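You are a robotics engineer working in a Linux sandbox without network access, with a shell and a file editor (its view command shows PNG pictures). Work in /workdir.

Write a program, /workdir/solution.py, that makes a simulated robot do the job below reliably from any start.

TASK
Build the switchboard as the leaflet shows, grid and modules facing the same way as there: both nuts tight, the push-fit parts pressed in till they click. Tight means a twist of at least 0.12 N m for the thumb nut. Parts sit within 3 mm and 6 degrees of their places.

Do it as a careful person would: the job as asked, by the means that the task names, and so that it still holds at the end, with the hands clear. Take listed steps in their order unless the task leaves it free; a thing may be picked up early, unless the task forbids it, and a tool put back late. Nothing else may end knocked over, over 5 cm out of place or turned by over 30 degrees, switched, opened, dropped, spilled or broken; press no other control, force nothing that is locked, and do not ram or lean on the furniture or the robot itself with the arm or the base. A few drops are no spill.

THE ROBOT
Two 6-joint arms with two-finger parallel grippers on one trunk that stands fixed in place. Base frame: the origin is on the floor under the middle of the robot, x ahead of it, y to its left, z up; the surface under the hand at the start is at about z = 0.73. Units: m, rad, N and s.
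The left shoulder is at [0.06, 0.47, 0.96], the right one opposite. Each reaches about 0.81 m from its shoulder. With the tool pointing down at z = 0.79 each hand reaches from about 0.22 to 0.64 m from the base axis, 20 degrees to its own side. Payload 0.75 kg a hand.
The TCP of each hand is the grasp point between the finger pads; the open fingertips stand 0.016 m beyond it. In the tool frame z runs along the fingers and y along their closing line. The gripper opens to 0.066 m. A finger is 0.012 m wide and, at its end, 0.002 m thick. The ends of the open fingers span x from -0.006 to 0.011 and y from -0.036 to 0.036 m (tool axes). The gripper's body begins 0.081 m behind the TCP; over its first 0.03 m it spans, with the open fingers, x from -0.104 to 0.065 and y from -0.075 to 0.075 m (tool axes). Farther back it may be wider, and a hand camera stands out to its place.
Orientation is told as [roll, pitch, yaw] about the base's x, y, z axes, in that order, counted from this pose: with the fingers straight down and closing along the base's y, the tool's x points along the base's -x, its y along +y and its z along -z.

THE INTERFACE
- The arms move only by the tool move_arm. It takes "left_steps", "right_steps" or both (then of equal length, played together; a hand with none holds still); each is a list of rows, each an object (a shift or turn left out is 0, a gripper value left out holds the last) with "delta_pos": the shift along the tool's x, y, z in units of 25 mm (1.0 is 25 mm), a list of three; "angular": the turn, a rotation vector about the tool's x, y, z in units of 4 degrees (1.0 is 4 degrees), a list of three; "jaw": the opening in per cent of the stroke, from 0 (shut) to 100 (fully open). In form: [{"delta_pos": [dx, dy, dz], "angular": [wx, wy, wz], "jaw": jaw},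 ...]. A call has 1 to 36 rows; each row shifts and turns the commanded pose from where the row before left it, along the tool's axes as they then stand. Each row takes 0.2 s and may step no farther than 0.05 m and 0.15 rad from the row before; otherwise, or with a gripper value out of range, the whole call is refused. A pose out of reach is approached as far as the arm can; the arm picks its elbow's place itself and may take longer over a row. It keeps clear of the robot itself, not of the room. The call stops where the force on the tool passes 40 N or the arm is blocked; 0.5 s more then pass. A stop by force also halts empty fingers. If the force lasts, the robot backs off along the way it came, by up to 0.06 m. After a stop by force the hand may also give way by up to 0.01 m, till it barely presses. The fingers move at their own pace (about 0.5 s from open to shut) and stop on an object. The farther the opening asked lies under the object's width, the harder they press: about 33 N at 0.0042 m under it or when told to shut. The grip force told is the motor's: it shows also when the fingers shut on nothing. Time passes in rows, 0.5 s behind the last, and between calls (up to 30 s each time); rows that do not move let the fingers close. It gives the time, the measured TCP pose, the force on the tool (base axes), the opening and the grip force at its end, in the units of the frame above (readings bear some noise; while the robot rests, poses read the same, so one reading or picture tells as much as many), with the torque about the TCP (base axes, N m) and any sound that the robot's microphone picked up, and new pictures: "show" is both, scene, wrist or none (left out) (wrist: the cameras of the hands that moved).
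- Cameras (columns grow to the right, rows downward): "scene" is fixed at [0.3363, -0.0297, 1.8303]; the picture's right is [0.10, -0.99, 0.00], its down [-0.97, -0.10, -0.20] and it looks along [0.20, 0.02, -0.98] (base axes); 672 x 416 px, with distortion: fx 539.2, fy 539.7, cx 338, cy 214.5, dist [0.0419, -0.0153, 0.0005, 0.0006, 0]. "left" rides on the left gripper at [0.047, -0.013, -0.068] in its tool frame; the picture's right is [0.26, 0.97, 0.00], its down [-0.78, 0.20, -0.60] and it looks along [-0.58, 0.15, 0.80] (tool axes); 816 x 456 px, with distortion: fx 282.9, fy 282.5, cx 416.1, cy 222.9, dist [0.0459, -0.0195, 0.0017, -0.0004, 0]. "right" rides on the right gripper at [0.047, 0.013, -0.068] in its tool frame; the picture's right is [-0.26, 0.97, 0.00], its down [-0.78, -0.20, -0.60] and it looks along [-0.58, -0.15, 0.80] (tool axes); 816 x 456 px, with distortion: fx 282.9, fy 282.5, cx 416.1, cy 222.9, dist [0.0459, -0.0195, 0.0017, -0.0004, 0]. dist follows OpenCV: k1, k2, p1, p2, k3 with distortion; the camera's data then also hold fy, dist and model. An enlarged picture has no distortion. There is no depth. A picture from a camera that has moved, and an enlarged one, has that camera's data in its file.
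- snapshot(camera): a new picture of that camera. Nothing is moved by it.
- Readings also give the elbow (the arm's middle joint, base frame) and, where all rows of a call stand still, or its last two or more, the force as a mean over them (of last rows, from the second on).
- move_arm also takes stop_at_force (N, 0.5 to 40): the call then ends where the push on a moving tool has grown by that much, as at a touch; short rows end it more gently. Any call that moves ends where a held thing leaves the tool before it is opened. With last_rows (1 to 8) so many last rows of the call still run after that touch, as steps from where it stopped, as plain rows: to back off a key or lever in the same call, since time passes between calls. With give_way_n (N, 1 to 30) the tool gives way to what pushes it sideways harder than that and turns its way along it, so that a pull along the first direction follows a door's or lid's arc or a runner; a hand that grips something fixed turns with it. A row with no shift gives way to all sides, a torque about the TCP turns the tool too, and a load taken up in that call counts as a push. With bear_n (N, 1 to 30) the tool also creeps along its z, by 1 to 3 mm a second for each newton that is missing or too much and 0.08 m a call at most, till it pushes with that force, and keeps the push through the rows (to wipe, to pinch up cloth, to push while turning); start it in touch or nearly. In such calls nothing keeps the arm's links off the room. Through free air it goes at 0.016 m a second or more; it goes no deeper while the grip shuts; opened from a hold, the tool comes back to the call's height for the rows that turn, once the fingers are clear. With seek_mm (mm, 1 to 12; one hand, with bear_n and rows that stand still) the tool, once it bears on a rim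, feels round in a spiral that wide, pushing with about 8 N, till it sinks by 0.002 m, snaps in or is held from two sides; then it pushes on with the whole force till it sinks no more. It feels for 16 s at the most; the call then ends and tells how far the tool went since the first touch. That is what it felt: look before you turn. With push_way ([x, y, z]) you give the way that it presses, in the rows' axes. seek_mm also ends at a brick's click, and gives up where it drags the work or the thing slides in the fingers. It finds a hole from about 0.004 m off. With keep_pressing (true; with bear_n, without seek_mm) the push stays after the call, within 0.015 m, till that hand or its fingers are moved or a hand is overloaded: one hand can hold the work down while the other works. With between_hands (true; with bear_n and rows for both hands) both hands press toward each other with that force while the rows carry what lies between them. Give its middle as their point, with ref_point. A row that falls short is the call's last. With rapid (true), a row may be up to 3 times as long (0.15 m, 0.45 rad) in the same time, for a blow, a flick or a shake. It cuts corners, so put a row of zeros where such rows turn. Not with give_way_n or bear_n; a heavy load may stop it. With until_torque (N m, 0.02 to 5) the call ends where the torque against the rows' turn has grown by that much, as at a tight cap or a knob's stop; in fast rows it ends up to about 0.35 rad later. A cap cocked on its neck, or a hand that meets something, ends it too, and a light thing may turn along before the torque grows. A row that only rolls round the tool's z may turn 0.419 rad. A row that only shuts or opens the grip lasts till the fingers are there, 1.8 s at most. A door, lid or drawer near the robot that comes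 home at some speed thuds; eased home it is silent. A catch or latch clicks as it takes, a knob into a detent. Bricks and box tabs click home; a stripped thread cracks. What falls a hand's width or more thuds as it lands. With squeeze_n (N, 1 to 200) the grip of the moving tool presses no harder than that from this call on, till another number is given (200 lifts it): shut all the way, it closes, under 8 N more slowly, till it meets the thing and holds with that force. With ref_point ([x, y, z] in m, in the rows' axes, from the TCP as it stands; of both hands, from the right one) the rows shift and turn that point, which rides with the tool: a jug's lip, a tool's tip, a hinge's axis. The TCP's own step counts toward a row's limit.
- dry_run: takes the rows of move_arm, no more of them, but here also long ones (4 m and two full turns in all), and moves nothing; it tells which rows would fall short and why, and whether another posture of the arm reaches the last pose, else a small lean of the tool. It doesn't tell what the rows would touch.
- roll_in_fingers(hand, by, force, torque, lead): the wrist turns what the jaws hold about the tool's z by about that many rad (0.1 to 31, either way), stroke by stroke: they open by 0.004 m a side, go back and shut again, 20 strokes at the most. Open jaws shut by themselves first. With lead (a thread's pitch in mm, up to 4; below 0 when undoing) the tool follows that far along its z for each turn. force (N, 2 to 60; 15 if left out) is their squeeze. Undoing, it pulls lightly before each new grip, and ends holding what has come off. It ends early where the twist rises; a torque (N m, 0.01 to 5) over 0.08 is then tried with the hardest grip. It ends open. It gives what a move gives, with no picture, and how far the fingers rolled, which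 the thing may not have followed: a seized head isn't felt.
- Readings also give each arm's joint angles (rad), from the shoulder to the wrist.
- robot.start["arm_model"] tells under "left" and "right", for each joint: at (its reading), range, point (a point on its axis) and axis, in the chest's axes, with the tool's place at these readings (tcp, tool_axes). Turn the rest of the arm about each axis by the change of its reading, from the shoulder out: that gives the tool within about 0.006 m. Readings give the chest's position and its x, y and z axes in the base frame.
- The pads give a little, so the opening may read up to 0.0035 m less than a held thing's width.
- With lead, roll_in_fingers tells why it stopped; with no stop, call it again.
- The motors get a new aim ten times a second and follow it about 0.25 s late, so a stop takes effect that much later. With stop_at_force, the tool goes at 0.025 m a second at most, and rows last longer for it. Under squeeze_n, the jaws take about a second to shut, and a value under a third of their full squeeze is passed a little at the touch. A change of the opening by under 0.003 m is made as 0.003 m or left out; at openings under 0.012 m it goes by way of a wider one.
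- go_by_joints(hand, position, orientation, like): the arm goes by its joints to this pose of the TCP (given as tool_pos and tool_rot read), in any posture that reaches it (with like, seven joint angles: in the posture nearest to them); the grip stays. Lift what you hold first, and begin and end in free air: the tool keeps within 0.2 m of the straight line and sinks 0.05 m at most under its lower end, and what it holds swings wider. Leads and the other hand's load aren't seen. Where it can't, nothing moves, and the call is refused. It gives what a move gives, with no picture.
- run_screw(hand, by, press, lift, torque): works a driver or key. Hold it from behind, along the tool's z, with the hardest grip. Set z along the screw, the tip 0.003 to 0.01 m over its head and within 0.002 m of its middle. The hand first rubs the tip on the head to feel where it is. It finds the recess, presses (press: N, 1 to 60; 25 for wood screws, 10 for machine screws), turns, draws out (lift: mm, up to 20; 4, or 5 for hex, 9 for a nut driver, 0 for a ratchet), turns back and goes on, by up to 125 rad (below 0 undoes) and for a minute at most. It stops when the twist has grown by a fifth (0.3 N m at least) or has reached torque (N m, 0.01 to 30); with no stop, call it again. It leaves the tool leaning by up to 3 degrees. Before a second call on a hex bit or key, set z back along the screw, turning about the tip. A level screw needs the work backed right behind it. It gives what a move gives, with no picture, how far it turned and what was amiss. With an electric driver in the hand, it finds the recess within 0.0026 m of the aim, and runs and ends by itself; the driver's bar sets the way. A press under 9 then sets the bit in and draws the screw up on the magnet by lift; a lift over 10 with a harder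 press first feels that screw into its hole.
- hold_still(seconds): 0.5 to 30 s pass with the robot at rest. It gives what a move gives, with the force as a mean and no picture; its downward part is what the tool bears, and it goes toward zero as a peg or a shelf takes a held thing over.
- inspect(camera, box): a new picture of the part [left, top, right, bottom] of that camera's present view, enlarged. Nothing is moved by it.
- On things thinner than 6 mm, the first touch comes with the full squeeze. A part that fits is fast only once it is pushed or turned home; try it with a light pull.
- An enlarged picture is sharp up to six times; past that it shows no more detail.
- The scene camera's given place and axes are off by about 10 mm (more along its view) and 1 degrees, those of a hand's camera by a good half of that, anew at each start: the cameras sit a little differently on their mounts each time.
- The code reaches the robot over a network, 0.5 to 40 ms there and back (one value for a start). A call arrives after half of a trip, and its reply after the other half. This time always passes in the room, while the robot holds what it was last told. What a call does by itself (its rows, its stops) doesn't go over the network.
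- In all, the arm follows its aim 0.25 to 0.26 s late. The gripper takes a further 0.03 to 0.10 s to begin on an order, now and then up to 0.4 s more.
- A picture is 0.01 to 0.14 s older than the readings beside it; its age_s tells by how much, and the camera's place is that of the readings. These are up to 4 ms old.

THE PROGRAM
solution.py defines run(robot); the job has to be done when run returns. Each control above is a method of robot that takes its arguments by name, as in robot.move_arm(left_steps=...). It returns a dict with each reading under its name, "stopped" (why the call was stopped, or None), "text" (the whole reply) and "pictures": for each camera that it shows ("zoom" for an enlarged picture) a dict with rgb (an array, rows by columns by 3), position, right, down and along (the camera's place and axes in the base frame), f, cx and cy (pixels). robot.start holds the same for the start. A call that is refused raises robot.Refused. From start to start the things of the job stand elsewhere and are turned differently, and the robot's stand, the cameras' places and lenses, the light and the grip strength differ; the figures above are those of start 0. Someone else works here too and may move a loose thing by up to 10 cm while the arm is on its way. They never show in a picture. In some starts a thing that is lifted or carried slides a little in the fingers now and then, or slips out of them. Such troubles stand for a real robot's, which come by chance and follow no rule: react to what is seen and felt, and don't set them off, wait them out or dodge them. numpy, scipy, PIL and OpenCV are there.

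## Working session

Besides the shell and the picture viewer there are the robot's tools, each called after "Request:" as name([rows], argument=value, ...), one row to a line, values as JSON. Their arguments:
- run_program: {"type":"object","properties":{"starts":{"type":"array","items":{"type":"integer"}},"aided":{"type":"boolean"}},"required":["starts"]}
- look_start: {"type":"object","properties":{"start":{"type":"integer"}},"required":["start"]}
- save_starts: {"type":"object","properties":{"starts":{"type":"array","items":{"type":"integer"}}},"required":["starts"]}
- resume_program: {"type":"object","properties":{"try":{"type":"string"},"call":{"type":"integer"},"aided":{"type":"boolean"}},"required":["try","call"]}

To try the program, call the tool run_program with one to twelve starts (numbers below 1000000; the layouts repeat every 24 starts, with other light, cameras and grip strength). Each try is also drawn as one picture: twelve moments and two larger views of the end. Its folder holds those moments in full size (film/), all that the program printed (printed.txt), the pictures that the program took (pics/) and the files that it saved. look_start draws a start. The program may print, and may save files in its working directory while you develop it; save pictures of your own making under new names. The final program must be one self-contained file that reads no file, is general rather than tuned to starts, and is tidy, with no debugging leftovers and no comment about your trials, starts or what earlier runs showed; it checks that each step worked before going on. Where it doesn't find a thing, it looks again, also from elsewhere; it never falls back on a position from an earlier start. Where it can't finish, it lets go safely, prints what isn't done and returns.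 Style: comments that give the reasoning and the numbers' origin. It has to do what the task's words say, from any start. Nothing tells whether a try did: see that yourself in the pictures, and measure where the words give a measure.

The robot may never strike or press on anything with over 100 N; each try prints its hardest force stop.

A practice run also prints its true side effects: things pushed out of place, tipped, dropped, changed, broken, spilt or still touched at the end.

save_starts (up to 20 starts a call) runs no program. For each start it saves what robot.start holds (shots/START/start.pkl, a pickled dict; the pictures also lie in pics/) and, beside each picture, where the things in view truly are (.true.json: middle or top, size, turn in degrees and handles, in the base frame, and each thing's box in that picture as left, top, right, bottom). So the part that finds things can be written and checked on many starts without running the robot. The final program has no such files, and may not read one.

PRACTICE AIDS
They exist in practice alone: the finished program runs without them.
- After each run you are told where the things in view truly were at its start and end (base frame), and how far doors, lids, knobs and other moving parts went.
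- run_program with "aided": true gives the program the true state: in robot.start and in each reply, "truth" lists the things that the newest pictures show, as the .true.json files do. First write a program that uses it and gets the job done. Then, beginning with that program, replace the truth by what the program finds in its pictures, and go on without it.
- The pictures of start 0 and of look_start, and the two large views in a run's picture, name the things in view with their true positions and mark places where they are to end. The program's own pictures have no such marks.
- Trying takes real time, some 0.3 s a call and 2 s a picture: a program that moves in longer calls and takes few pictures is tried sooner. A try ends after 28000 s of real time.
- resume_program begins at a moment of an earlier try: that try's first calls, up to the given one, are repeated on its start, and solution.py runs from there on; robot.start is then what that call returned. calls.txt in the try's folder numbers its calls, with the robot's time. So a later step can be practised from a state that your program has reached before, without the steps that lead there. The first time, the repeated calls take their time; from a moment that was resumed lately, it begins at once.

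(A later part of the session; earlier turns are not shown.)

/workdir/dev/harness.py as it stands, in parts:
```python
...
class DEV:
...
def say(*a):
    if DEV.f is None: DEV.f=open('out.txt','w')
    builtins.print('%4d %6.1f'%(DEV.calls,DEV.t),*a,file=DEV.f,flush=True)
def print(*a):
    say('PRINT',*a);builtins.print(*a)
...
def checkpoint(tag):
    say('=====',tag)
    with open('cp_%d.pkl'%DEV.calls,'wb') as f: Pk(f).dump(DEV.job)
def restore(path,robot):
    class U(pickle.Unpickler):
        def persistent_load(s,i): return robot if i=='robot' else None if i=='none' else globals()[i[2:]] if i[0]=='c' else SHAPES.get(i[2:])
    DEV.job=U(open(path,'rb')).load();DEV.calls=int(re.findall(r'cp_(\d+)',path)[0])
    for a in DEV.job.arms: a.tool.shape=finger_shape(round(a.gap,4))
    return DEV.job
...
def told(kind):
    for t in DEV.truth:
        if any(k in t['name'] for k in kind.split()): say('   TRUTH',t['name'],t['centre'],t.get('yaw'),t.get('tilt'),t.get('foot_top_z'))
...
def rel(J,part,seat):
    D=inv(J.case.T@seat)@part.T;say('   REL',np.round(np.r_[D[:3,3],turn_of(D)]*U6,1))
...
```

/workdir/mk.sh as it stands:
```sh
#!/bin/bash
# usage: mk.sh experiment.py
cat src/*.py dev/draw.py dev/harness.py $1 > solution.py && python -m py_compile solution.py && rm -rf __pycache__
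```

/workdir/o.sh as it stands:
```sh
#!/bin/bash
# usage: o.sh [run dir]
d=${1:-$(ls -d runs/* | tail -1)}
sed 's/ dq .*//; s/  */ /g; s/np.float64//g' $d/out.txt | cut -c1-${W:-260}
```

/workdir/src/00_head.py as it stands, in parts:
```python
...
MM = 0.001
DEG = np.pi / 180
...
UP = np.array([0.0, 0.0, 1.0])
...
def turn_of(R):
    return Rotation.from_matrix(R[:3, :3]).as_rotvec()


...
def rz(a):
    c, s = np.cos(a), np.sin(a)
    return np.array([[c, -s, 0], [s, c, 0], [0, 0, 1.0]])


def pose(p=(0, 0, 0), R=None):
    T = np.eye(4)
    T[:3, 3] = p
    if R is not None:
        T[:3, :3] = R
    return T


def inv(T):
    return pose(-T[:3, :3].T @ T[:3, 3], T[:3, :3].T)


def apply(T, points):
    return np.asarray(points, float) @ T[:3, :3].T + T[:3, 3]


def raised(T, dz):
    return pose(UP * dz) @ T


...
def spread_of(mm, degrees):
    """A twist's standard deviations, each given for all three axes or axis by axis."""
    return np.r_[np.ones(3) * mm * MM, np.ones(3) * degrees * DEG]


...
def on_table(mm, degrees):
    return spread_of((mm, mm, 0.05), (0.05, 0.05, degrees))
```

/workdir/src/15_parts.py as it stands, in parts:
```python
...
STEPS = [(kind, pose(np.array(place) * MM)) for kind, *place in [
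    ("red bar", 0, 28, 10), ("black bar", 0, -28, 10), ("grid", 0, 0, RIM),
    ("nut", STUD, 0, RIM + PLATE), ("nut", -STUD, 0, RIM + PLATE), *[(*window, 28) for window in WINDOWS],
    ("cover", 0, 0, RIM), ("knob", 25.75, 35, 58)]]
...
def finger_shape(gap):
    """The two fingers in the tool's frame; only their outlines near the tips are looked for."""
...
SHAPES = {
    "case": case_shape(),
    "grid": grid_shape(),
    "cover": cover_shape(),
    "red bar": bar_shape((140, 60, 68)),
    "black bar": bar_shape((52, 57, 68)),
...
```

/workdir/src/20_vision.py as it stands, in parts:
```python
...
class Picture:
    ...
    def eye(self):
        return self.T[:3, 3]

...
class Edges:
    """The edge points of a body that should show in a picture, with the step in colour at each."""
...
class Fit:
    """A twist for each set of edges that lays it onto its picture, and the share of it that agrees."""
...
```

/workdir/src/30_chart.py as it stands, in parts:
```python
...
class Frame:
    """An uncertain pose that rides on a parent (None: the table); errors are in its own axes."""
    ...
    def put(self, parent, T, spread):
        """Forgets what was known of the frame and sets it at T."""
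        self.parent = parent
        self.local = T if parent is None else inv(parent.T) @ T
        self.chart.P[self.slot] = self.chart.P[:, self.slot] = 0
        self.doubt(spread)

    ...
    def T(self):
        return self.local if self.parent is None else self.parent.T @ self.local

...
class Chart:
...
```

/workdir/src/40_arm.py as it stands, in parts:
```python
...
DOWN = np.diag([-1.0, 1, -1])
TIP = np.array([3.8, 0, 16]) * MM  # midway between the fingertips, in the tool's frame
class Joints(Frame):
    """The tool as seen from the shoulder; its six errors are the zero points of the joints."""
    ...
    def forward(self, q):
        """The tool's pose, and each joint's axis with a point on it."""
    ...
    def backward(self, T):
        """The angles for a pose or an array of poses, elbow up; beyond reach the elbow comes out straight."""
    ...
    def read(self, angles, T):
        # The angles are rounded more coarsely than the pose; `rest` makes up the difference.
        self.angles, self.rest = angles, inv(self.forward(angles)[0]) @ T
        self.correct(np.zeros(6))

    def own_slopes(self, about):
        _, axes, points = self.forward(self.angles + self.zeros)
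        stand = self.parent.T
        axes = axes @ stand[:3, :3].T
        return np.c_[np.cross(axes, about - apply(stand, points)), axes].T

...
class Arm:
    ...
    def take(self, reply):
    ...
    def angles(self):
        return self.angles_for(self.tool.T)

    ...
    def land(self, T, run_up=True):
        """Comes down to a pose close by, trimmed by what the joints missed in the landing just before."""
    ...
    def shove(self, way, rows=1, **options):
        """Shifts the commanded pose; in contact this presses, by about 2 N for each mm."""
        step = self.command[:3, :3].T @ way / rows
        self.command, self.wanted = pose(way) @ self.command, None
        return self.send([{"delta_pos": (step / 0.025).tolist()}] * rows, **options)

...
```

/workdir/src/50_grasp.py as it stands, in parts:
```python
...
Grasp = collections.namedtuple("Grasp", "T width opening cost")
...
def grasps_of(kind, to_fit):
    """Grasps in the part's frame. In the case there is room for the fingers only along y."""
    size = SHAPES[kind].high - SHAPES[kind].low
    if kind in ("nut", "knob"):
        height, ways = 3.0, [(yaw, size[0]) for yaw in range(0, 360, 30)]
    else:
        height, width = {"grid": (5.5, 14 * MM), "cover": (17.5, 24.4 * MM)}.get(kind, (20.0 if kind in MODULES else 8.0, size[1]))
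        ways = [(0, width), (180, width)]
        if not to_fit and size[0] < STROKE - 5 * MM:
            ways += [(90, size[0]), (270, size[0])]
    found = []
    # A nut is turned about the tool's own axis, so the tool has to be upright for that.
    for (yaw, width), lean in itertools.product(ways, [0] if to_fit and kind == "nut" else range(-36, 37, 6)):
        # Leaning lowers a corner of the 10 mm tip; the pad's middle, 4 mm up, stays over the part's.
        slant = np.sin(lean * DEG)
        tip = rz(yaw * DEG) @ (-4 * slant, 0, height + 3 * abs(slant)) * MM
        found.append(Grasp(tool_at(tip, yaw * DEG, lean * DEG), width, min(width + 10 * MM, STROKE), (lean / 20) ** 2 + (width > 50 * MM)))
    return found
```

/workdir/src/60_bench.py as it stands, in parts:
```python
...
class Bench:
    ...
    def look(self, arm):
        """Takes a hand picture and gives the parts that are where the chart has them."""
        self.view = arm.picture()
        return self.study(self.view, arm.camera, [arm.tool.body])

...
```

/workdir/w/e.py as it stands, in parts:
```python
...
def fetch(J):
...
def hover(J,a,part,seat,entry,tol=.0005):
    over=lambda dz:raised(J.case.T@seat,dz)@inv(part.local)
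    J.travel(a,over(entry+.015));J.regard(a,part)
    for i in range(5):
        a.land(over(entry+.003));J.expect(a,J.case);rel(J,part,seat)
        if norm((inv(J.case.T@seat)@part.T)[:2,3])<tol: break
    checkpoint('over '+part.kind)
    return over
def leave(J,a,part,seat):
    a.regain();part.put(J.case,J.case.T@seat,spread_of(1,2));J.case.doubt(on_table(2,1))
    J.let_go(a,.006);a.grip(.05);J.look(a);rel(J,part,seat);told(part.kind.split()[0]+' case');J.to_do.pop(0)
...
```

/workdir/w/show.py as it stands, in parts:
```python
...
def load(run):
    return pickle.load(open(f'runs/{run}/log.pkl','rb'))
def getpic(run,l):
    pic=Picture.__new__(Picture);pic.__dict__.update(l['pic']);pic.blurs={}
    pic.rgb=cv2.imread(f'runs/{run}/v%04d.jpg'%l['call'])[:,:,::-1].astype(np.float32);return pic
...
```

View /workdir/w/a.png

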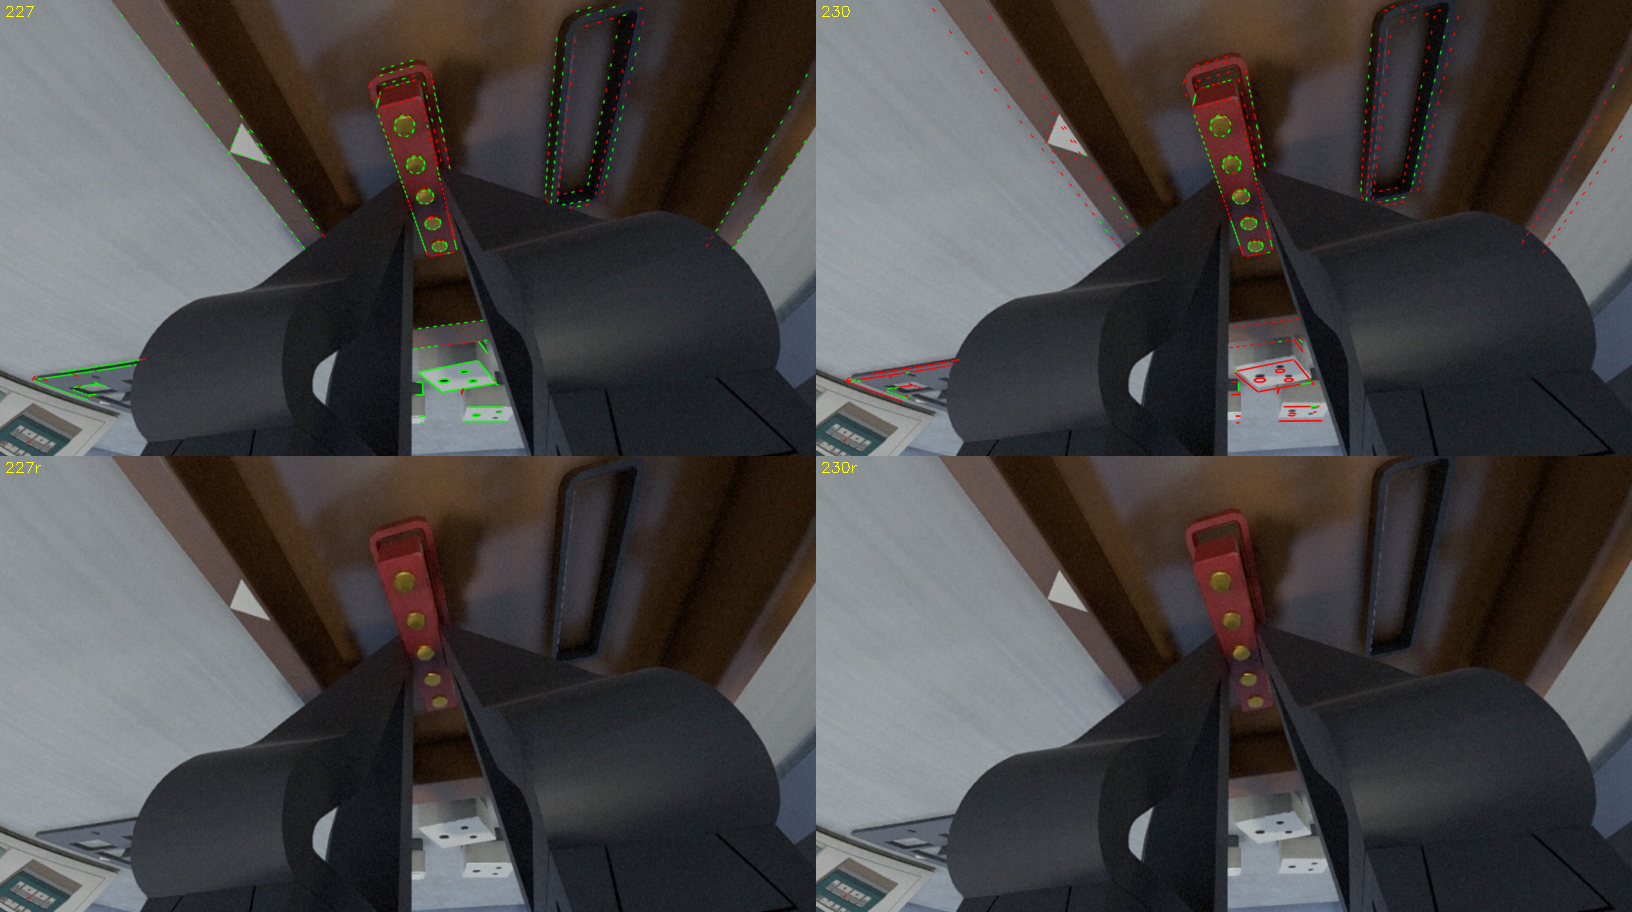

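```bash
cd /workdir && cat w/lib.py | head -20; cat > w/jump.py <<'EOF'
exec(open('w/show.py').read().split("if __name__")[0])
run='019_start37'
log=load(run);L={l['call']:l for l in log if 'pic' in l}
for c in (224,227,230):
    l=L[c];pic=getpic(run,l)
    B=[(SHAPES[n],T) for n,T,s in l['parts'] if n];N=[n for n,T,s in l['parts'] if n];F=[(finger_shape(l['gap']),l['tool'])]
    sets=[Edges(pic,*b,B[:i]+B[i+1:]+F) for i,b in enumerate(B) if N[i]!='red bar']
    sets=[e for e in sets if e.weight.sum()>16]
    ch=Chart();st=Frame(ch,None,pose((.06,-.47,.96)),np.zeros(6));J=Joints(ch,st,1.)
    q=J.backward(inv(st.T)@l['tool']);J.read(q,J.forward(q)[0])
    A=np.vstack([-J.own_slopes(e.about) for e in sets]);P=np.eye(6)*.01**2
    fit=Fit(sets,A@P@A.T);print(c,'q',np.round(q,4),'dq',np.round(P@A.T@fit.pull*1e3,1),np.round(fit.scores,2))
    for j in range(6):
        P=np.eye(6)*.0007**2;P[j,j]=.02**2
        fit=Fit(sets,A@P@A.T);print('   ',j,np.round(P@A.T@fit.pull*1e3,1),np.round(fit.scores,2))
EOF
OMP_NUM_THREADS=1 timeout 100 python w/jump.py; sed -n 220,232p runs/019_start37/calls.txt | cut -c1-300; ls runs/019_start37/pics | tail -8; cat runs/019_start37/pics/*230*.json
```

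```text
import pickle,time,copy,sys,glob,json
exec(compile(''.join(open(f).read() for f in sorted(glob.glob('src/*.py'))+['dev/draw.py']),'all','exec'))
np.set_printoptions(precision=2,suppress=True,linewidth=200)
R0=np.diag([-1.,1,-1])
def toolT(o,h): return pose(o[h+'_tool_pos'],Rotation.from_euler('xyz',o[h+'_tool_rot']).as_matrix()@R0)
224 q [ 0.97  0.92  1.03  0.05  1.09 -0.62] dq [ 0.2  0.5 -1.2 -0.5  1.2  0.8] [0.68 0.86 0.95 0.91]
    0 [ 0.   0.  -0.   0.   0.1  0.1] [0.67 0.86 0.95 0.91]
    1 [ 0.   0.  -0.   0.   0.1  0.1] [0.68 0.86 0.95 0.91]
    2 [ 0.   0.  -0.1  0.   0.1  0.1] [0.67 0.86 0.95 0.91]
    3 [ 0.   0.  -0.   0.   0.1  0.1] [0.67 0.86 0.95 0.91]
    4 [ 0.   0.  -0.1 -0.   0.3  0.1] [0.67 0.86 0.95 0.91]
    5 [ 0.1  0.  -0.  -0.   0.1  0.3] [0.68 0.86 0.95 0.92]
227 q [ 0.97  0.95  1.02  0.04  1.08 -0.6 ] dq [ 0.5  0.1 -0.7 -1.3  0.7  2.1] [0.7  0.87 0.96 0.83]
    0 [-0.  -0.  -0.1 -0.1 -0.   0.2] [0.69 0.87 0.96 0.85]
    1 [-0.  -0.  -0.1 -0.1 -0.   0.2] [0.69 0.87 0.96 0.85]
    2 [-0.   0.  -0.2 -0.1  0.   0.2] [0.69 0.87 0.96 0.85]
    3 [ 0.  -0.  -0.1 -0.2 -0.   0.2] [0.69 0.86 0.96 0.85]
    4 [-0.  -0.  -0.1 -0.1 -0.1  0.2] [0.69 0.87 0.96 0.85]
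    5 [ 0.1 -0.  -0.1 -0.2  0.   0.9] [0.69 0.87 0.96 0.85]
230 q [ 0.97  0.95  1.01  0.04  1.09 -0.6 ] dq [ 0.1 -3.1 -2.5 -0.8  4.3  1. ] [0.72 0.88 0.96 0.93]
    0 [-0.1 -3.2 -0.8  0.3  1.  -0. ] [0.66 0.88 0.95 0.93]
    1 [-0.1 -4.1  0.5  0.   0.9  0.1] [0.7  0.86 0.95 0.91]
    2 [-0.1 -2.6 -1.8  0.3  1.4 -0. ] [0.64 0.87 0.96 0.93]
    3 [-0.2 -3.1 -0.8  0.7  0.9 -0.1] [0.66 0.88 0.95 0.92]
    4 [-0.1 -3.1 -1.5  0.1  2.7  0. ] [0.7  0.88 0.95 0.93]
    5 [-0.1 -3.1 -0.8  0.3  0.9 -0. ] [0.66 0.87 0.95 0.93]
220 210.8 s move_arm
221 212.2 s move_arm
222 212.2 s snapshot
223 216.8 s move_arm
224 216.8 s snapshot
225 217.8 s go_by_joints
226 218.5 s go_by_joints
227 218.5 s snapshot
228 219.4 s go_by_joints
229 220.2 s go_by_joints
230 220.2 s snapshot
250_right.json
250_right.png
252_right.json
252_right.png
255_right.json
255_right.png
258_right.json
258_right.png
{"position": [0.2691, -0.0489, 0.9288], "right": [-0.9492, 0.3103, 0.0514], "down": [0.2765, 0.7453, 0.6068], "along": [0.1499, 0.5902, -0.7932], "f": 282.9, "cx": 416.1, "cy": 222.9, "fy": 282.5, "dist": [0.0459, -0.0195, 0.0017, -0.0004, 0], "model": "radial", "age_s": 0.109}
```

```bash
cd /workdir && cat > w/jump2.py <<'EOF'
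exec(open('w/show.py').read().split("if __name__")[0])
run='019_start37'
log=load(run);L={l['call']:l for l in log if 'pic' in l}
for c in (224,227,230):
    l=L[c];d={n:T for n,T,s in l['parts']}
    print(c,np.round((inv(d['case']@STEPS[0][1])@d['red bar'])[:3,3]*1e3,1))
EOF
python w/jump2.py; for i in 252 255 258; do cat runs/019_start37/pics/${i}_right.json | cut -c1-60,250-; echo; done; grep -ho '"age_s": [0-9.]*' runs/019_start37/pics/*right.json | sort | awk '{print $2}' | xargs; grep -ho '"age_s": [0-9.]*' runs/019_start28/pics/*right.json | sort | awk '{print $2}' | xargs; W=200 ./o.sh runs/019_start28 | tail -22
```

```text
224 [ 0.4 -0.5 20.2]
227 [ 0.5 -0.3  8.3]
230 [-0.4 -0.4  8.7]
{"position": [0.3632, -0.0489, 0.847], "right": [-0.9454, 0.": "radial", "age_s": 0.093}

{"position": [0.3621, -0.048, 0.8351], "right": [-0.9443, 0. "radial", "age_s": 0.122}

{"position": [0.362, -0.0467, 0.8363], "right": [-0.9437, 0.": "radial", "age_s": 0.111}

0.092 0.093 0.095 0.095 0.095 0.096 0.097 0.097 0.098 0.1 0.101 0.101 0.105 0.106 0.107 0.109 0.111 0.111 0.111 0.111 0.112 0.112 0.114 0.114 0.116 0.116 0.116 0.118 0.118 0.118 0.121 0.122 0.122
0.013 0.013 0.013 0.014 0.014 0.015 0.016 0.018 0.018 0.018 0.019 0.02 0.021 0.022 0.023 0.025 0.027 0.027 0.03 0.03 0.032 0.033 0.037 0.039 0.041 0.042 0.043 0.044 0.046
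 398 404.3 l 1 tip [351.4 2.4 80.8] err [ 0.4 0.2 -0.9 -0.1 0. 0.1] F [ 0.1 0.1 -2.2] gap 50.2
 399 404.3 look [ 0. -0.1 0.3 -0. 0. -0. ] cas:68 gri:51 fus:88 red:92 bla:80 kno:91 nut:87 nut:91
 399 404.3 REL [-0.6 -0.6 1.3 1.1 1.2 0.6]
 399 404.3 TRUTH switchboard case [0.348, 0.006, 0.755] -90.0 0 [0.73, 0.781]
 399 404.3 TRUTH module grid [0.348, 0.007, 0.773] -90.0 0 [0.766, 0.78]
 399 404.3 ===== fetch nut
 399 404.3 ## pick nut@(461,-168) right c0.0 lean0 w16
 400 408.9 l 18 tip [330.1 490.2 139.5] err [ 0.1 0.2 -0.5 -0.1 0.4 -0.3] F [ 2.6 0.1 -0.1] gap 50.2
 401 412.8 r 16 tip [ 460.7 -168. 49.2] err [-1. 0.1 1.3 0. -0.1 0.1] F [1.5 0.4 1.9] gap 40.0
 402 412.8 look [ 0.1 0.2 -0.1 -0. 0. -0. ] cas:88 gri:24 cov:73 reg:87 fus:87 nut:84
 403 414.4 r 4 tip [ 459.5 -168.7 16.5] err [-2.2 -0.5 -2.4 -0.2 0.1 -0. ] F [-0.4 -0.9 0.1] gap 26.0
 404 414.4 look [-0.1 0. 0.1 0. 0. -0. ] cas:88 gri:50 reg:91 fus:88 nut:75
 412 421.1 r 1 tip [ 461.7 -167. 3.4] err [ 0.5 1.4 -0.2 0.3 -0.3 -0.1] F [-3.2 -3.7 2.4] gap 14.8
 413 422.4 r 4 tip [ 461.4 -167.9 23.1] err [ 0.2 0.5 -0.5 -0.2 0.1 0.1] F [ 0.6 -1.1 -2.4] gap 14.8
 414 422.4 look [-0.1 -0. -0.1 0. 0. -0. ] cas:89 gri:45 cov:78 fus:88 nut:74 HELD [ 4. -0.1 19.7 -0. -0.4 -29.8]
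 415 425.8 r 13 tip [349.3 -83.8 67.9] err [-0.3 -0.1 -1.8 -0. -0.2 0.4] F [0.6 0.4 1. ] gap 14.8
 416 425.8 look [-0.1 0.1 0. -0.1 -0. -0. ] cas:60 gri:35 cov:65 reg:91 bla:61 nut:82 nut:77 HELD [ 4. -0.2 19.5 -1.4 0.5 -29.7]
 419 427.5 look [-0.2 0.2 -0.2 -0.1 0. -0. ] cas:62 gri:27 reg:90 bla:51 nut:81 nut:76 HELD [ 4. -0.3 19.5 -1.9 0.8 -29.7]
 419 427.5 REL [-0. -0.2 13.1 -0.6 0.1 0. ]
 419 427.5 ===== over nut
 419 427.5 ===== end
 419 427.5 real 410 s, cpu 30 s
```

```bash
cd /workdir && python w/show.py 019_start28 399,419,399r,419r
```

```text
(no output)
```

View /workdir/w/a.png

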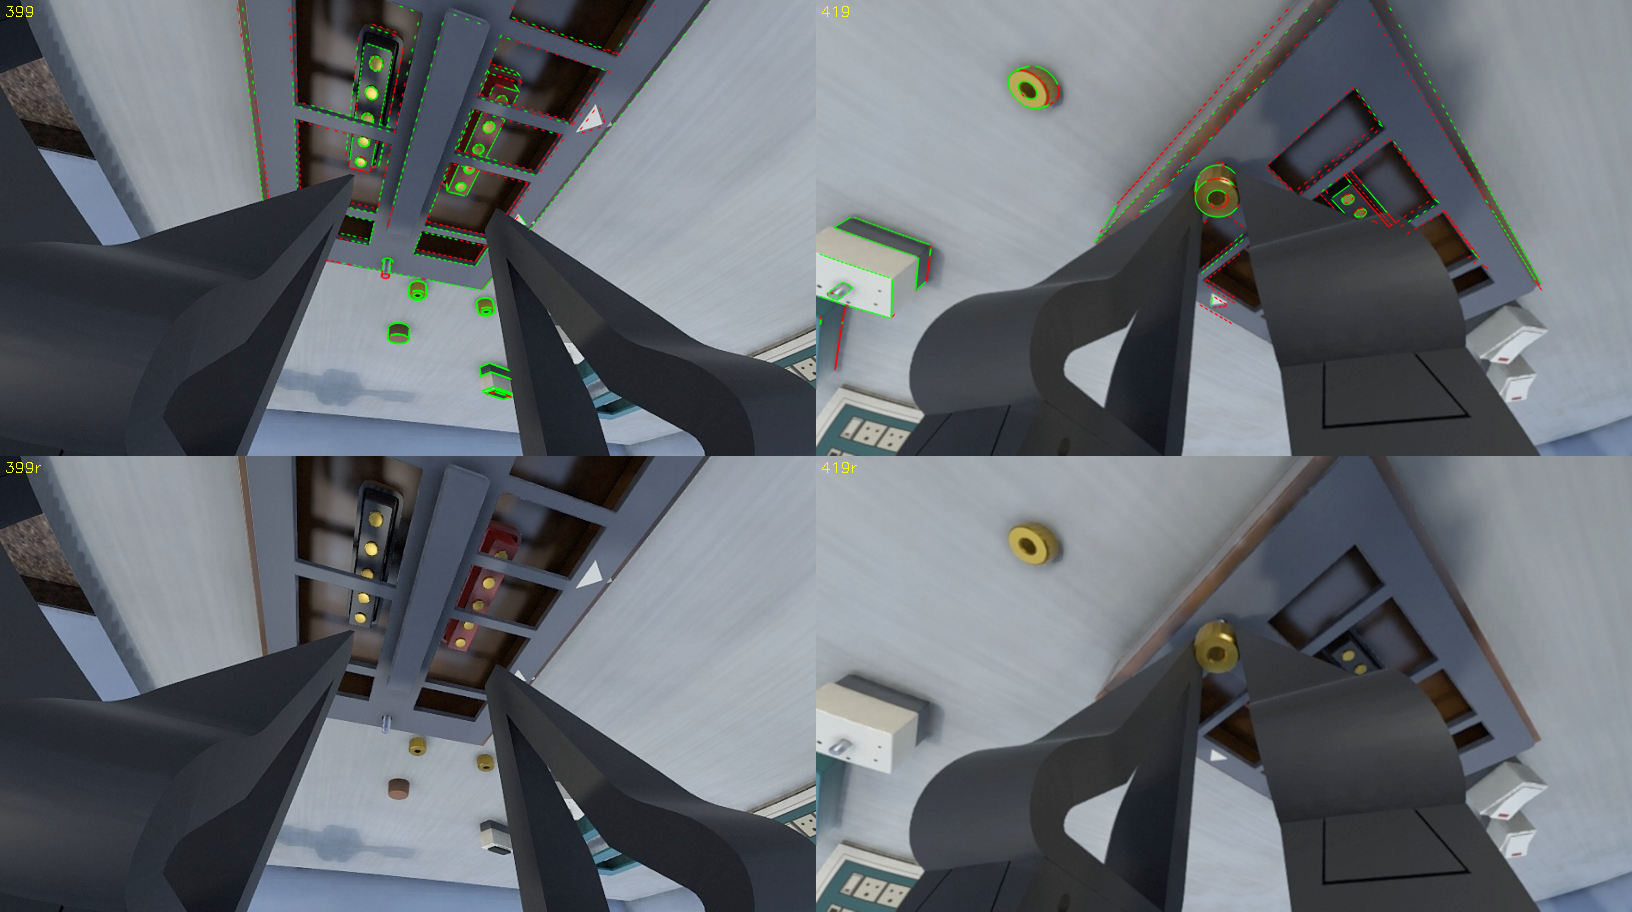

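```bash
cd /workdir && python - <<'EOF'
import re
s=open('src/50_grasp.py').read()
s=s.replace('''    found = []
    # A nut is turned about the tool's own axis, so the tool has to be upright for that.
    for (yaw, width), lean in itertools.product(ways, [0] if to_fit and kind == "nut" else range(-36, 37, 6)):
''','''    if to_fit and kind == "nut":
        # It will be turned about the tool's own axis, so that has to be the nut's axis too.
        return [Grasp(pose(UP * (height * MM + TIP[2]), rz(yaw * DEG) @ DOWN), width, width + 10 * MM, 0) for yaw, width in ways]
    found = []
    for (yaw, width), lean in itertools.product(ways, range(-36, 37, 6)):
''')
open('src/50_grasp.py','w').write(s)
s=open('dev/e2.py').read()
s=s.replace("part.put(J.case,J.case.T@seat,spread_of(1,2))","part.put(J.case,J.case.T@seat,on_table(.6,.4))")
open('dev/e2.py','w').write(s)
EOF
cat dev/e2.py - > w/e.py <<'EOF'
def main(robot):
    J=restore('/workdir/runs/019_start28/cp_399.pkl',robot)
    J.grid.put(J.case,J.case.T@STEPS[2][1],on_table(.6,.4));J.look(J.arms[0]);rel(J,J.grid,STEPS[2][1])
    a,part,seat=fetch(J);over=hover(J,a,part,seat,.013)
    for k in range(3):
        a.land(over(.016));q0=a.joints.angles.copy();p0=a.reading[:3,3].copy()
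        for i in range(4):
            o=robot.snapshot(camera=a.side);a.take(o);say('settle',o['t'],(a.joints.angles-q0)*1e3,(a.reading[:3,3]-p0)*1e3);time.sleep(.12)
        J.look(a);rel(J,part,seat)
    checkpoint('over2')
    a.land(over(.009),False);rel(J,part,seat);time.sleep(.3);J.look(a);rel(J,part,seat);told('nut')
    a.shove(-UP*.003,2);J.look(a);rel(J,part,seat);told('nut')
    checkpoint('on')
    for i in range(4):
        o=robot.roll_in_fingers(hand=a.side,by=6.28 if i==0 else 20,lead=0.8,torque=0.2);a.take(o);say(o['text']);say([k for k in o])
        part.put(J.case,J.case.T@raised(seat,.005),spread_of((.5,.5,4),.1))
        J.look(a);rel(J,part,seat);say([t for t in DEV.truth if 'nut' in t['name']]);say('tip',(apply(inv(J.case.T@seat),apply(a.tool.T,[0,0,.016])))*1e3,a.angles)
EOF
./mk.sh w/e.py
```

```text
(no output)
```

Request:
resume_program(try="019_start28", call=399, aided=true)

```text
start 28: the program ran to its end; ended at 437 s after 36 calls; force stops 0; side effects: bd nut1 is still touched; picture: runs/020_start28/film.png
truly, at the start (base frame, m): switchboard case middle [0.625, -0.007, 0.755], turned -97.0 degrees; module grid middle [0.703, 0.224, 0.737], turned -92.0 degrees; red terminal bar middle [0.471, 0.031, 0.738], turned -67.0 degrees; black terminal bar middle [0.489, -0.053, 0.738], turned -108.0 degrees; thumb nut middle [0.412, -0.045, 0.735], turned -93.0 degrees; thumb nut middle [0.46, -0.162, 0.735], turned -67.0 degrees; pilot module middle [0.588, -0.263, 0.746], turned -98.0 degrees; switch module middle [0.568, 0.352, 0.747], turned -105.0 degrees; switch module middle [0.499, 0.223, 0.747], turned -64.0 degrees; fan regulator middle [0.554, -0.182, 0.749], turned -81.0 degrees; fuse module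 middle [0.544, -0.316, 0.746], turned -111.0 degrees; switch module middle [0.567, 0.2, 0.747], turned -116.0 degrees; outlet module middle [0.479, 0.298, 0.745], turned -121.0 degrees; outlet module middle [0.493, 0.138, 0.745], turned -78.0 degrees; switch module middle [0.559, 0.133, 0.747], turned -98.0 degrees; regulator knob middle [0.389, -0.241, 0.737], turned -82.0 degrees
truly, at the end (base frame, m): switchboard case middle [0.348, 0.006, 0.755], turned -90.0 degrees; module grid middle [0.348, 0.007, 0.773], turned -90.0 degrees; red terminal bar middle [0.376, 0.006, 0.748], turned -90.0 degrees; black terminal bar middle [0.32, 0.007, 0.748], turned -90.0 degrees; thumb nut middle [0.388, -0.155, 0.735], turned -124.0 degrees; thumb nut middle [0.347, -0.08, 0.792], turned -37.0 degrees; switch module middle [0.561, 0.387, 0.747], turned -59.0 degrees; switch module middle [0.304, 0.183, 0.747], turned -60.0 degrees; fan regulator middle [0.554, -0.182, 0.749], turned -81.0 degrees; fuse module middle [0.544, -0.316, 0.746], turned -111.0 degrees; switch module middle [0.324, 0.264, 0.747], turned -28.0 degrees; outlet module middle [0.423, 0.286, 0.745], turned -60.0 degrees; outlet module middle [0.404, 0.185, 0.745], turned -30.0 degrees; switch module middle [0.461, 0.365, 0.747], turned -59.0 degrees; regulator knob middle [0.389, -0.241, 0.737], turned -82.0 degrees; cover plate middle [0.707, -0.296, 0.741], turned -88.0 degrees
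^^^^^^^^^^^^^^
  File "solution.py", line 1587, in main
    o=robot.snapshot(camera=a.side);a.take(o);say('settle',o['t'],(a.joints.angles-q0)*1e3,(a.reading[:3,3]-p0)*1e3);time.sleep(.12)
                                    ~~~~~~^^^
  File "solution.py", line 836, in take
    self.reading = pose(value("tool_pos"), Rotation.from_euler("xyz", value("tool_rot")).as_matrix() @ DOWN)
                        ~~~~~^^^^^^^^^^^^
  File "solution.py", line 833, in value
    return np.array(reply[f"{self.side}_{name}"], float)
                    ~~~~~^^^^^^^^^^^^^^^^^^^^^^^
KeyError: 'right_tool_pos'
```

```bash
cd /workdir && python - <<'EOF'
s=open('w/e.py').read()
s=s.replace("""o=robot.snapshot(camera=a.side);a.take(o);say('settle',o['t'],(a.joints.angles-q0)*1e3,(a.reading[:3,3]-p0)*1e3);time.sleep(.12)""",
"""o=robot.snapshot(camera=a.side);P=Picture(o['pictures'][a.side]);D=inv(a.reading)@P.T;say('settle',o.get('t'),o['pictures'][a.side].get('age_s'),np.round(np.r_[D[:3,3],turn_of(D)]*1e3,1));time.sleep(.12)""")
open('w/e.py','w').write(s)
EOF
./mk.sh w/e.py
```

```text
(no output)
```

Request:
resume_program(try="019_start28", call=399, aided=true)

```text
start 28: the program ran to its end; ended at 495 s after 54 calls; force stops 0; side effects: none; picture: runs/021_start28/film.png
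truly, at the start (base frame, m): switchboard case middle [0.625, -0.007, 0.755], turned -97.0 degrees; module grid middle [0.703, 0.224, 0.737], turned -92.0 degrees; red terminal bar middle [0.471, 0.031, 0.738], turned -67.0 degrees; black terminal bar middle [0.489, -0.053, 0.738], turned -108.0 degrees; thumb nut middle [0.412, -0.045, 0.735], turned -93.0 degrees; thumb nut middle [0.46, -0.162, 0.735], turned -67.0 degrees; pilot module middle [0.588, -0.263, 0.746], turned -98.0 degrees; switch module middle [0.568, 0.352, 0.747], turned -105.0 degrees; switch module middle [0.499, 0.223, 0.747], turned -64.0 degrees; fan regulator middle [0.554, -0.182, 0.749], turned -81.0 degrees; fuse module middle [0.544, -0.316, 0.746], turned -111.0 degrees; switch module middle [0.567, 0.2, 0.747], turned -116.0 degrees; outlet module middle [0.479, 0.298, 0.745], turned -121.0 degrees; outlet module middle [0.493, 0.138, 0.745], turned -78.0 degrees; switch module middle [0.559, 0.133, 0.747], turned -98.0 degrees; regulator knob middle [0.389, -0.241, 0.737], turned -82.0 degrees
truly, at the end (base frame, m): switchboard case middle [0.347, 0.007, 0.755], turned -91.0 degrees; module grid middle [0.347, 0.007, 0.773], turned -90.0 degrees; red terminal bar middle [0.375, 0.007, 0.748], turned -91.0 degrees; black terminal bar middle [0.319, 0.007, 0.748], turned -91.0 degrees; thumb nut middle [0.388, -0.155, 0.735], turned -124.0 degrees; thumb nut middle [0.347, -0.079, 0.78], turned -108.0 degrees; switch module middle [0.561, 0.387, 0.747], turned -59.0 degrees; switch module middle [0.304, 0.183, 0.747], turned -60.0 degrees; fan regulator middle [0.554, -0.182, 0.749], turned -81.0 degrees; fuse module middle [0.544, -0.316, 0.746], turned -111.0 degrees;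 switch module middle [0.324, 0.264, 0.747], turned -28.0 degrees; outlet module middle [0.423, 0.286, 0.745], turned -60.0 degrees; outlet module middle [0.404, 0.185, 0.745], turned -30.0 degrees; switch module middle [0.461, 0.365, 0.747], turned -59.0 degrees; regulator knob middle [0.389, -0.241, 0.737], turned -82.0 degrees; cover plate middle [0.707, -0.296, 0.741], turned -88.0 degrees
```

```bash
cd /workdir && W=700 ./o.sh | grep -v '^left\|^chest'
```

```text
 400 0.0 look [ 0. -0. 0.1 0. 0. -0. ] cas:69 gri:49 fus:88 red:93 bla:80 kno:91 nut:87 nut:91
 400 0.0 REL [-0. 0. 0. -0. -0. -0.]
 400 0.0 ===== fetch nut
 400 0.0 ## pick nut@(461,-168) right c0.0 lean0 w16
 401 408.9 l 18 tip [330.4 489.7 138.9] err [ 0.4 -0.3 -1.1 -0.1 0.3 -0.3] F [3.3 0.2 0.2] gap 50.2
 402 412.8 r 16 tip [ 456.5 -170.7 47.1] err [-1.8 -0.7 -0.8 -0.1 0. 0.1] F [-1.2 -0.8 0.8] gap 40.0
 403 412.8 look [ 0. 0.1 -0.2 -0. 0.1 -0. ] cas:88 gri:34 cov:78 reg:89 fus:87 nut:81
 404 414.3 r 4 tip [ 456.6 -170.4 17.1] err [-1.8 -0.3 -1.8 -0.1 0.1 -0. ] F [0.6 0.2 0.1] gap 26.0
 405 414.3 look [ 0.1 0. 0.1 0. 0. -0.1] cas:87 gri:49 reg:97 fus:88 nut:74
 413 421.0 r 1 tip [ 459.2 -169. 2.6] err [ 1.1 1.3 -0.7 0. -0.1 0. ] F [-3.7 -2.3 1.2] gap 14.8
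 414 422.4 r 4 tip [ 459.6 -168.4 23.9] err [ 1.5 2. 0.6 0.1 -0.1 0.4] F [ 1.1 0.6 -2.1] gap 14.8
 415 422.4 look [-0.1 0.1 -0.1 0. -0. -0. ] cas:90 gri:49 cov:77 fus:88 nut:76 HELD [ -0.8 -0.2 19.3 0.5 0.1 -30.2]
 416 425.6 r 13 tip [347. -87.9 70.7] err [ 0.1 -0.2 -0.6 0.1 -0.2 0.6] F [ 0.9 1.4 -1.1] gap 14.8
 417 425.6 look [-0.3 0.1 -0.1 -0.1 0. 0. ] cas:66 gri:41 cov:64 reg:92 bla:75 nut:81 nut:84 HELD [ -0.8 -0.3 19.3 -0.2 1.1 -30.2]
 420 427.4 look [ 0. 0.1 0.1 -0. -0. 0. ] cas:66 gri:35 cov:64 reg:91 bla:79 nut:77 nut:82 HELD [ -0.8 -0.4 19.4 -0.6 1.6 -30.3]
 420 427.4 REL [-0.2 -0. 15.6 -0.6 0.2 0. ]
 420 427.4 ===== over nut
 423 429.3 settle None 0.046 [ 47.5 12.9 -67.4 -450.1 -582.8 1759.8]
 424 429.3 settle None 0.025 [ 47.8 13. -66.3 -448.3 -581.6 1760.2]
 425 429.3 settle None 0.028 [ 47.8 13.1 -65.9 -447.4 -580.8 1760.5]
 426 429.3 settle None 0.041 [ 47.8 13.1 -65.9 -447.3 -580.7 1760.5]
 427 429.3 look [-0.4 -0.1 -1.1 -0. 0.2 -0. ] cas:66 gri:37 cov:62 reg:88 bla:68 nut:77 nut:81 HELD [ -0.8 -0.5 19.5 -0.9 1.9 -30.3]
 427 429.3 REL [-0.3 0.2 14.9 -0.2 0.2 -0.2]
 430 431.8 settle None 0.043 [ 47.3 12.5 -67.1 -448.5 -582.6 1758.3]
 431 431.8 settle None 0.046 [ 47.3 12.8 -66.8 -448.6 -582.4 1757.7]
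 432 431.8 settle None 0.015 [ 47.3 12.8 -66.7 -448.5 -582.3 1757.7]
 433 431.8 settle None 0.017 [ 47.3 12.8 -66.7 -448.5 -582.3 1757.7]
 434 431.8 look [-0.1 0.3 -0.3 -0. 0. 0.1] cas:68 gri:38 cov:62 reg:91 bla:76 nut:81 nut:84 HELD [ -0.8 -0.6 19.5 -1. 2.1 -30.3]
 434 431.8 REL [ 0.4 0.5 16.1 -0.1 -0.1 0.1]
 437 434.5 settle None 0.016 [ 47.5 12.9 -67.3 -448.7 -583.6 1760.6]
 438 434.5 settle None 0.028 [ 47.7 12.9 -67. -448.3 -583. 1760.6]
 439 434.5 settle None 0.041 [ 47.7 12.9 -67. -448.3 -582.9 1760.7]
 440 434.5 settle None 0.034 [ 47.7 12.9 -67. -448.3 -582.9 1760.7]
 441 434.5 look [-0. -0. -0.1 -0. 0.1 -0. ] cas:70 gri:34 cov:66 reg:90 bla:87 nut:80 nut:81 HELD [ -0.8 -0.6 19.5 -1.1 2.2 -30.3]
 441 434.5 REL [-1.6 -1.1 13.7 -0.4 0.7 0.1]
 441 434.5 ===== over2
 442 436.2 REL [ 0.6 0.2 9.9 -0.2 0. 0.1]
 443 436.2 look [ 0. 0.1 0.3 -0. 0. 0. ] cas:71 gri:38 reg:90 bla:86 nut:82 nut:82 HELD [ -0.8 -0.6 19.6 -1.2 2.3 -30.3]
 443 436.2 REL [ 0.7 0.4 10.2 -0.3 0.1 0.1]
 443 436.2 TRUTH thumb nut [0.388, -0.155, 0.735] -124.0 0 [0.73, 0.741]
 443 436.2 TRUTH thumb nut [0.347, -0.08, 0.787] -38.0 3 [0.781, 0.793]
 444 437.8 r 2 tip [347.6 -87.1 50.7] err [-0. 0.1 -3.6 -0.3 0.2 0.1] F [0.6 1.5 1.4] gap 14.8
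 445 437.8 look [-0.1 0.2 0.2 -0. 0. -0. ] cas:72 gri:36 reg:90 bla:81 nut:81 nut:81 HELD [ -0.8 -0.6 19.5 -1.2 2.5 -30.3]
 445 437.8 REL [ 1.1 0.5 7.7 -0.4 0.2 0.1]
 445 437.8 TRUTH thumb nut [0.388, -0.155, 0.735] -124.0 0 [0.73, 0.741]
 445 437.8 TRUTH thumb nut [0.347, -0.079, 0.785] -38.0 3 [0.778, 0.791]
 445 437.8 ===== on
 446 472.8 roll_in_fingers {'hand': 'right', 'by': 6.28, 'lead': 0.8, 'torque': 0.2} | None | fingers rolled: 6.283 / strokes: 4
 446 472.8 t: 472.8
right_tool_pos: [0.3476, -0.0826, 0.8035]
right_tool_rot: [0.108, -0.035, 0.991]
right_force: [-2.3, -2.0, 0.6]
right_mean force: [-2.15, -2.31, 0.52]
right_torque: [0.01, -0.01, 0.01]
right_finger_gap: 0.0452
right_grasp_force: 0.0
right_joint angles: [0.887, 0.635, 0.0, 1.513, 0.134, 0.976, -0.182]
right_elbow: [0.203, -0.2949, 1.166]
head pan, tilt: [-0.195, 0.663]
fingers rolled: 6.283
strokes: 4
 446 472.8 ['stopped', 'text', 't', 'left_tool_pos', 'left_tool_rot', 'left_force', 'left_mean force', 'left_torque', 'left_finger_gap', 'left_grasp_force', 'left_joint angles', 'left_elbow', 'right_tool_pos', 'right_tool_rot', 'right_force', 'right_mean force', 'right_torque', 'right_finger_gap', 'right_grasp_force', 'right_joint angles', 'right_elbow', 'chest position', 'chest axes', 'head pan, tilt', 'fingers rolled', 'strokes', 'truth', 'pictures']
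 447 472.8 look [-0. 0.1 0.1 -0. -0. 0. ] cas:64 gri:49 out:89 reg:91 swi:98 red:61 nut:79 nut:82
 447 472.8 REL [ 0.1 -0.1 3.4 0. 0. 0. ]
 447 472.8 [{'name': 'thumb nut', 'centre': [0.388, -0.155, 0.735], 'size': [0.016, 0.016, 0.011], 'yaw': -124.0, 'tilt': 0, 'foot_top_z': [0.73, 0.741]}, {'name': 'thumb nut', 'centre': [0.346, -0.08, 0.78], 'size': [0.016, 0.016, 0.011], 'yaw': -49.0, 'tilt': 0, 'foot_top_z': [0.774, 0.785]}]
 447 472.8 tip [-0.38 -0.01 14.89] [ 0.9 0.63 1.52 0.04 0.97 -0.19]
 448 489.9 roll_in_fingers {'hand': 'right', 'by': 20, 'lead': 0.8, 'torque': 0.2} | the grip shut on nothing | fingers rolled: 0.663 / strokes: 1 / stopped: the grip shut on nothing
 448 489.9 t: 489.9
right_tool_pos: [0.3484, -0.0807, 0.8078]
right_tool_rot: [0.105, -0.035, 0.991]
right_force: [0.2, 0.1, 0.7]
right_mean force: [-0.06, 0.0, 0.81]
right_torque: [-0.05, 0.02, 0.01]
right_finger_gap: 0.0
right_grasp_force: 25.5
right_joint angles: [0.888, 0.634, 0.0, 1.499, 0.129, 0.99, -0.175]
right_elbow: [0.2021, -0.2951, 1.1658]
head pan, tilt: [-0.195, 0.663]
fingers rolled: 0.663
strokes: 1
stopped: the grip shut on nothing
 448 489.9 ['stopped', 'text', 't', 'left_tool_pos', 'left_tool_rot', 'left_force', 'left_mean force', 'left_torque', 'left_finger_gap', 'left_grasp_force', 'left_joint angles', 'left_elbow', 'right_tool_pos', 'right_tool_rot', 'right_force', 'right_mean force', 'right_torque', 'right_finger_gap', 'right_grasp_force', 'right_joint angles', 'right_elbow', 'chest position', 'chest axes', 'head pan, tilt', 'fingers rolled', 'strokes', 'truth', 'pictures']
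 449 489.9 look [ 0.2 -0.1 -0. 0. -0. 0. ] cas:64 gri:35 reg:91 swi:92 bla:62 nut:79 nut:82
 449 489.9 REL [-0.1 0.1 5.2 -0. 0. -0. ]
 449 489.9 [{'name': 'thumb nut', 'centre': [0.388, -0.155, 0.735], 'size': [0.016, 0.016, 0.011], 'yaw': -124.0, 'tilt': 0, 'foot_top_z': [0.73, 0.741]}, {'name': 'thumb nut', 'centre': [0.347, -0.079, 0.78], 'size': [0.016, 0.016, 0.011], 'yaw': -108.0, 'tilt': 0, 'foot_top_z': [0.774, 0.785]}]
 449 489.9 tip [ 1.45 0.69 19.06] [ 0.9 0.63 1.51 0.03 0.98 -0.18]
 450 492.2 roll_in_fingers {'hand': 'right', 'by': 20, 'lead': 0.8, 'torque': 0.2} | the jaws are shut, and hold nothing | fingers rolled: 0.0 / strokes: 0 / stopped: the jaws are shut, and hold nothing
 450 492.2 t: 492.2
right_tool_pos: [0.3484, -0.0807, 0.8078]
right_tool_rot: [0.105, -0.035, 0.991]
right_force: [-0.3, -0.9, 0.8]
right_mean force: [-0.25, -0.04, 0.56]
right_torque: [-0.08, 0.04, 0.01]
right_finger_gap: 0.0
right_grasp_force: 25.9
right_joint angles: [0.888, 0.634, 0.0, 1.499, 0.129, 0.99, -0.175]
right_elbow: [0.2021, -0.2951, 1.1658]
head pan, tilt: [-0.195, 0.663]
fingers rolled: 0.0
strokes: 0
stopped: the jaws are shut, and hold nothing
 450 492.2 ['stopped', 'text', 't', 'left_tool_pos', 'left_tool_rot', 'left_force', 'left_mean force', 'left_torque', 'left_finger_gap', 'left_grasp_force', 'left_joint angles', 'left_elbow', 'right_tool_pos', 'right_tool_rot', 'right_force', 'right_mean force', 'right_torque', 'right_finger_gap', 'right_grasp_force', 'right_joint angles', 'right_elbow', 'chest position', 'chest axes', 'head pan, tilt', 'fingers rolled', 'strokes', 'truth', 'pictures']
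 451 492.2 look [ 0.2 -0.1 0. 0. -0. 0. ] cas:65 gri:35 reg:91 swi:93 bla:62 nut:80 nut:82
 451 492.2 REL [-0.1 0.1 5.2 -0. 0. -0. ]
 451 492.2 [{'name': 'thumb nut', 'centre': [0.388, -0.155, 0.735], 'size': [0.016, 0.016, 0.011], 'yaw': -124.0, 'tilt': 0, 'foot_top_z': [0.73, 0.741]}, {'name': 'thumb nut', 'centre': [0.347, -0.079, 0.78], 'size': [0.016, 0.016, 0.011], 'yaw': -108.0, 'tilt': 0, 'foot_top_z': [0.774, 0.785]}]
 451 492.2 tip [ 1.45 0.65 19.11] [ 0.9 0.63 1.51 0.03 0.98 -0.18]
 452 494.5 roll_in_fingers {'hand': 'right', 'by': 20, 'lead': 0.8, 'torque': 0.2} | the jaws are shut, and hold nothing | fingers rolled: 0.0 / strokes: 0 / stopped: the jaws are shut, and hold nothing
 452 494.5 t: 494.5
right_tool_pos: [0.3484, -0.0807, 0.8078]
right_tool_rot: [0.105, -0.035, 0.991]
right_force: [-0.1, -0.2, 1.1]
right_mean force: [-0.39, -0.01, 0.97]
right_torque: [-0.07, 0.07, 0.0]
right_finger_gap: 0.0
right_grasp_force: 25.6
right_joint angles: [0.888, 0.634, 0.0, 1.499, 0.129, 0.99, -0.175]
right_elbow: [0.2021, -0.2951, 1.1658]
head pan, tilt: [-0.195, 0.663]
fingers rolled: 0.0
strokes: 0
stopped: the jaws are shut, and hold nothing
 452 494.5 ['stopped', 'text', 't', 'left_tool_pos', 'left_tool_rot', 'left_force', 'left_mean force', 'left_torque', 'left_finger_gap', 'left_grasp_force', 'left_joint angles', 'left_elbow', 'right_tool_pos', 'right_tool_rot', 'right_force', 'right_mean force', 'right_torque', 'right_finger_gap', 'right_grasp_force', 'right_joint angles', 'right_elbow', 'chest position', 'chest axes', 'head pan, tilt', 'fingers rolled', 'strokes', 'truth', 'pictures']
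 453 494.5 look [ 0.1 -0. 0. -0. 0. 0. ] cas:63 gri:36 reg:92 swi:93 bla:62 nut:81 nut:81
 453 494.5 REL [-0. 0.1 5.2 -0. 0. -0. ]
 453 494.5 [{'name': 'thumb nut', 'centre': [0.388, -0.155, 0.735], 'size': [0.016, 0.016, 0.011], 'yaw': -124.0, 'tilt': 0, 'foot_top_z': [0.73, 0.741]}, {'name': 'thumb nut', 'centre': [0.347, -0.079, 0.78], 'size': [0.016, 0.016, 0.011], 'yaw': -108.0, 'tilt': 0, 'foot_top_z': [0.774, 0.785]}]
 453 494.5 tip [ 1.46 0.61 19.15] [ 0.9 0.63 1.51 0.03 0.98 -0.18]
 453 494.5 ===== end
 453 494.5 real 81 s, cpu 4 s
```

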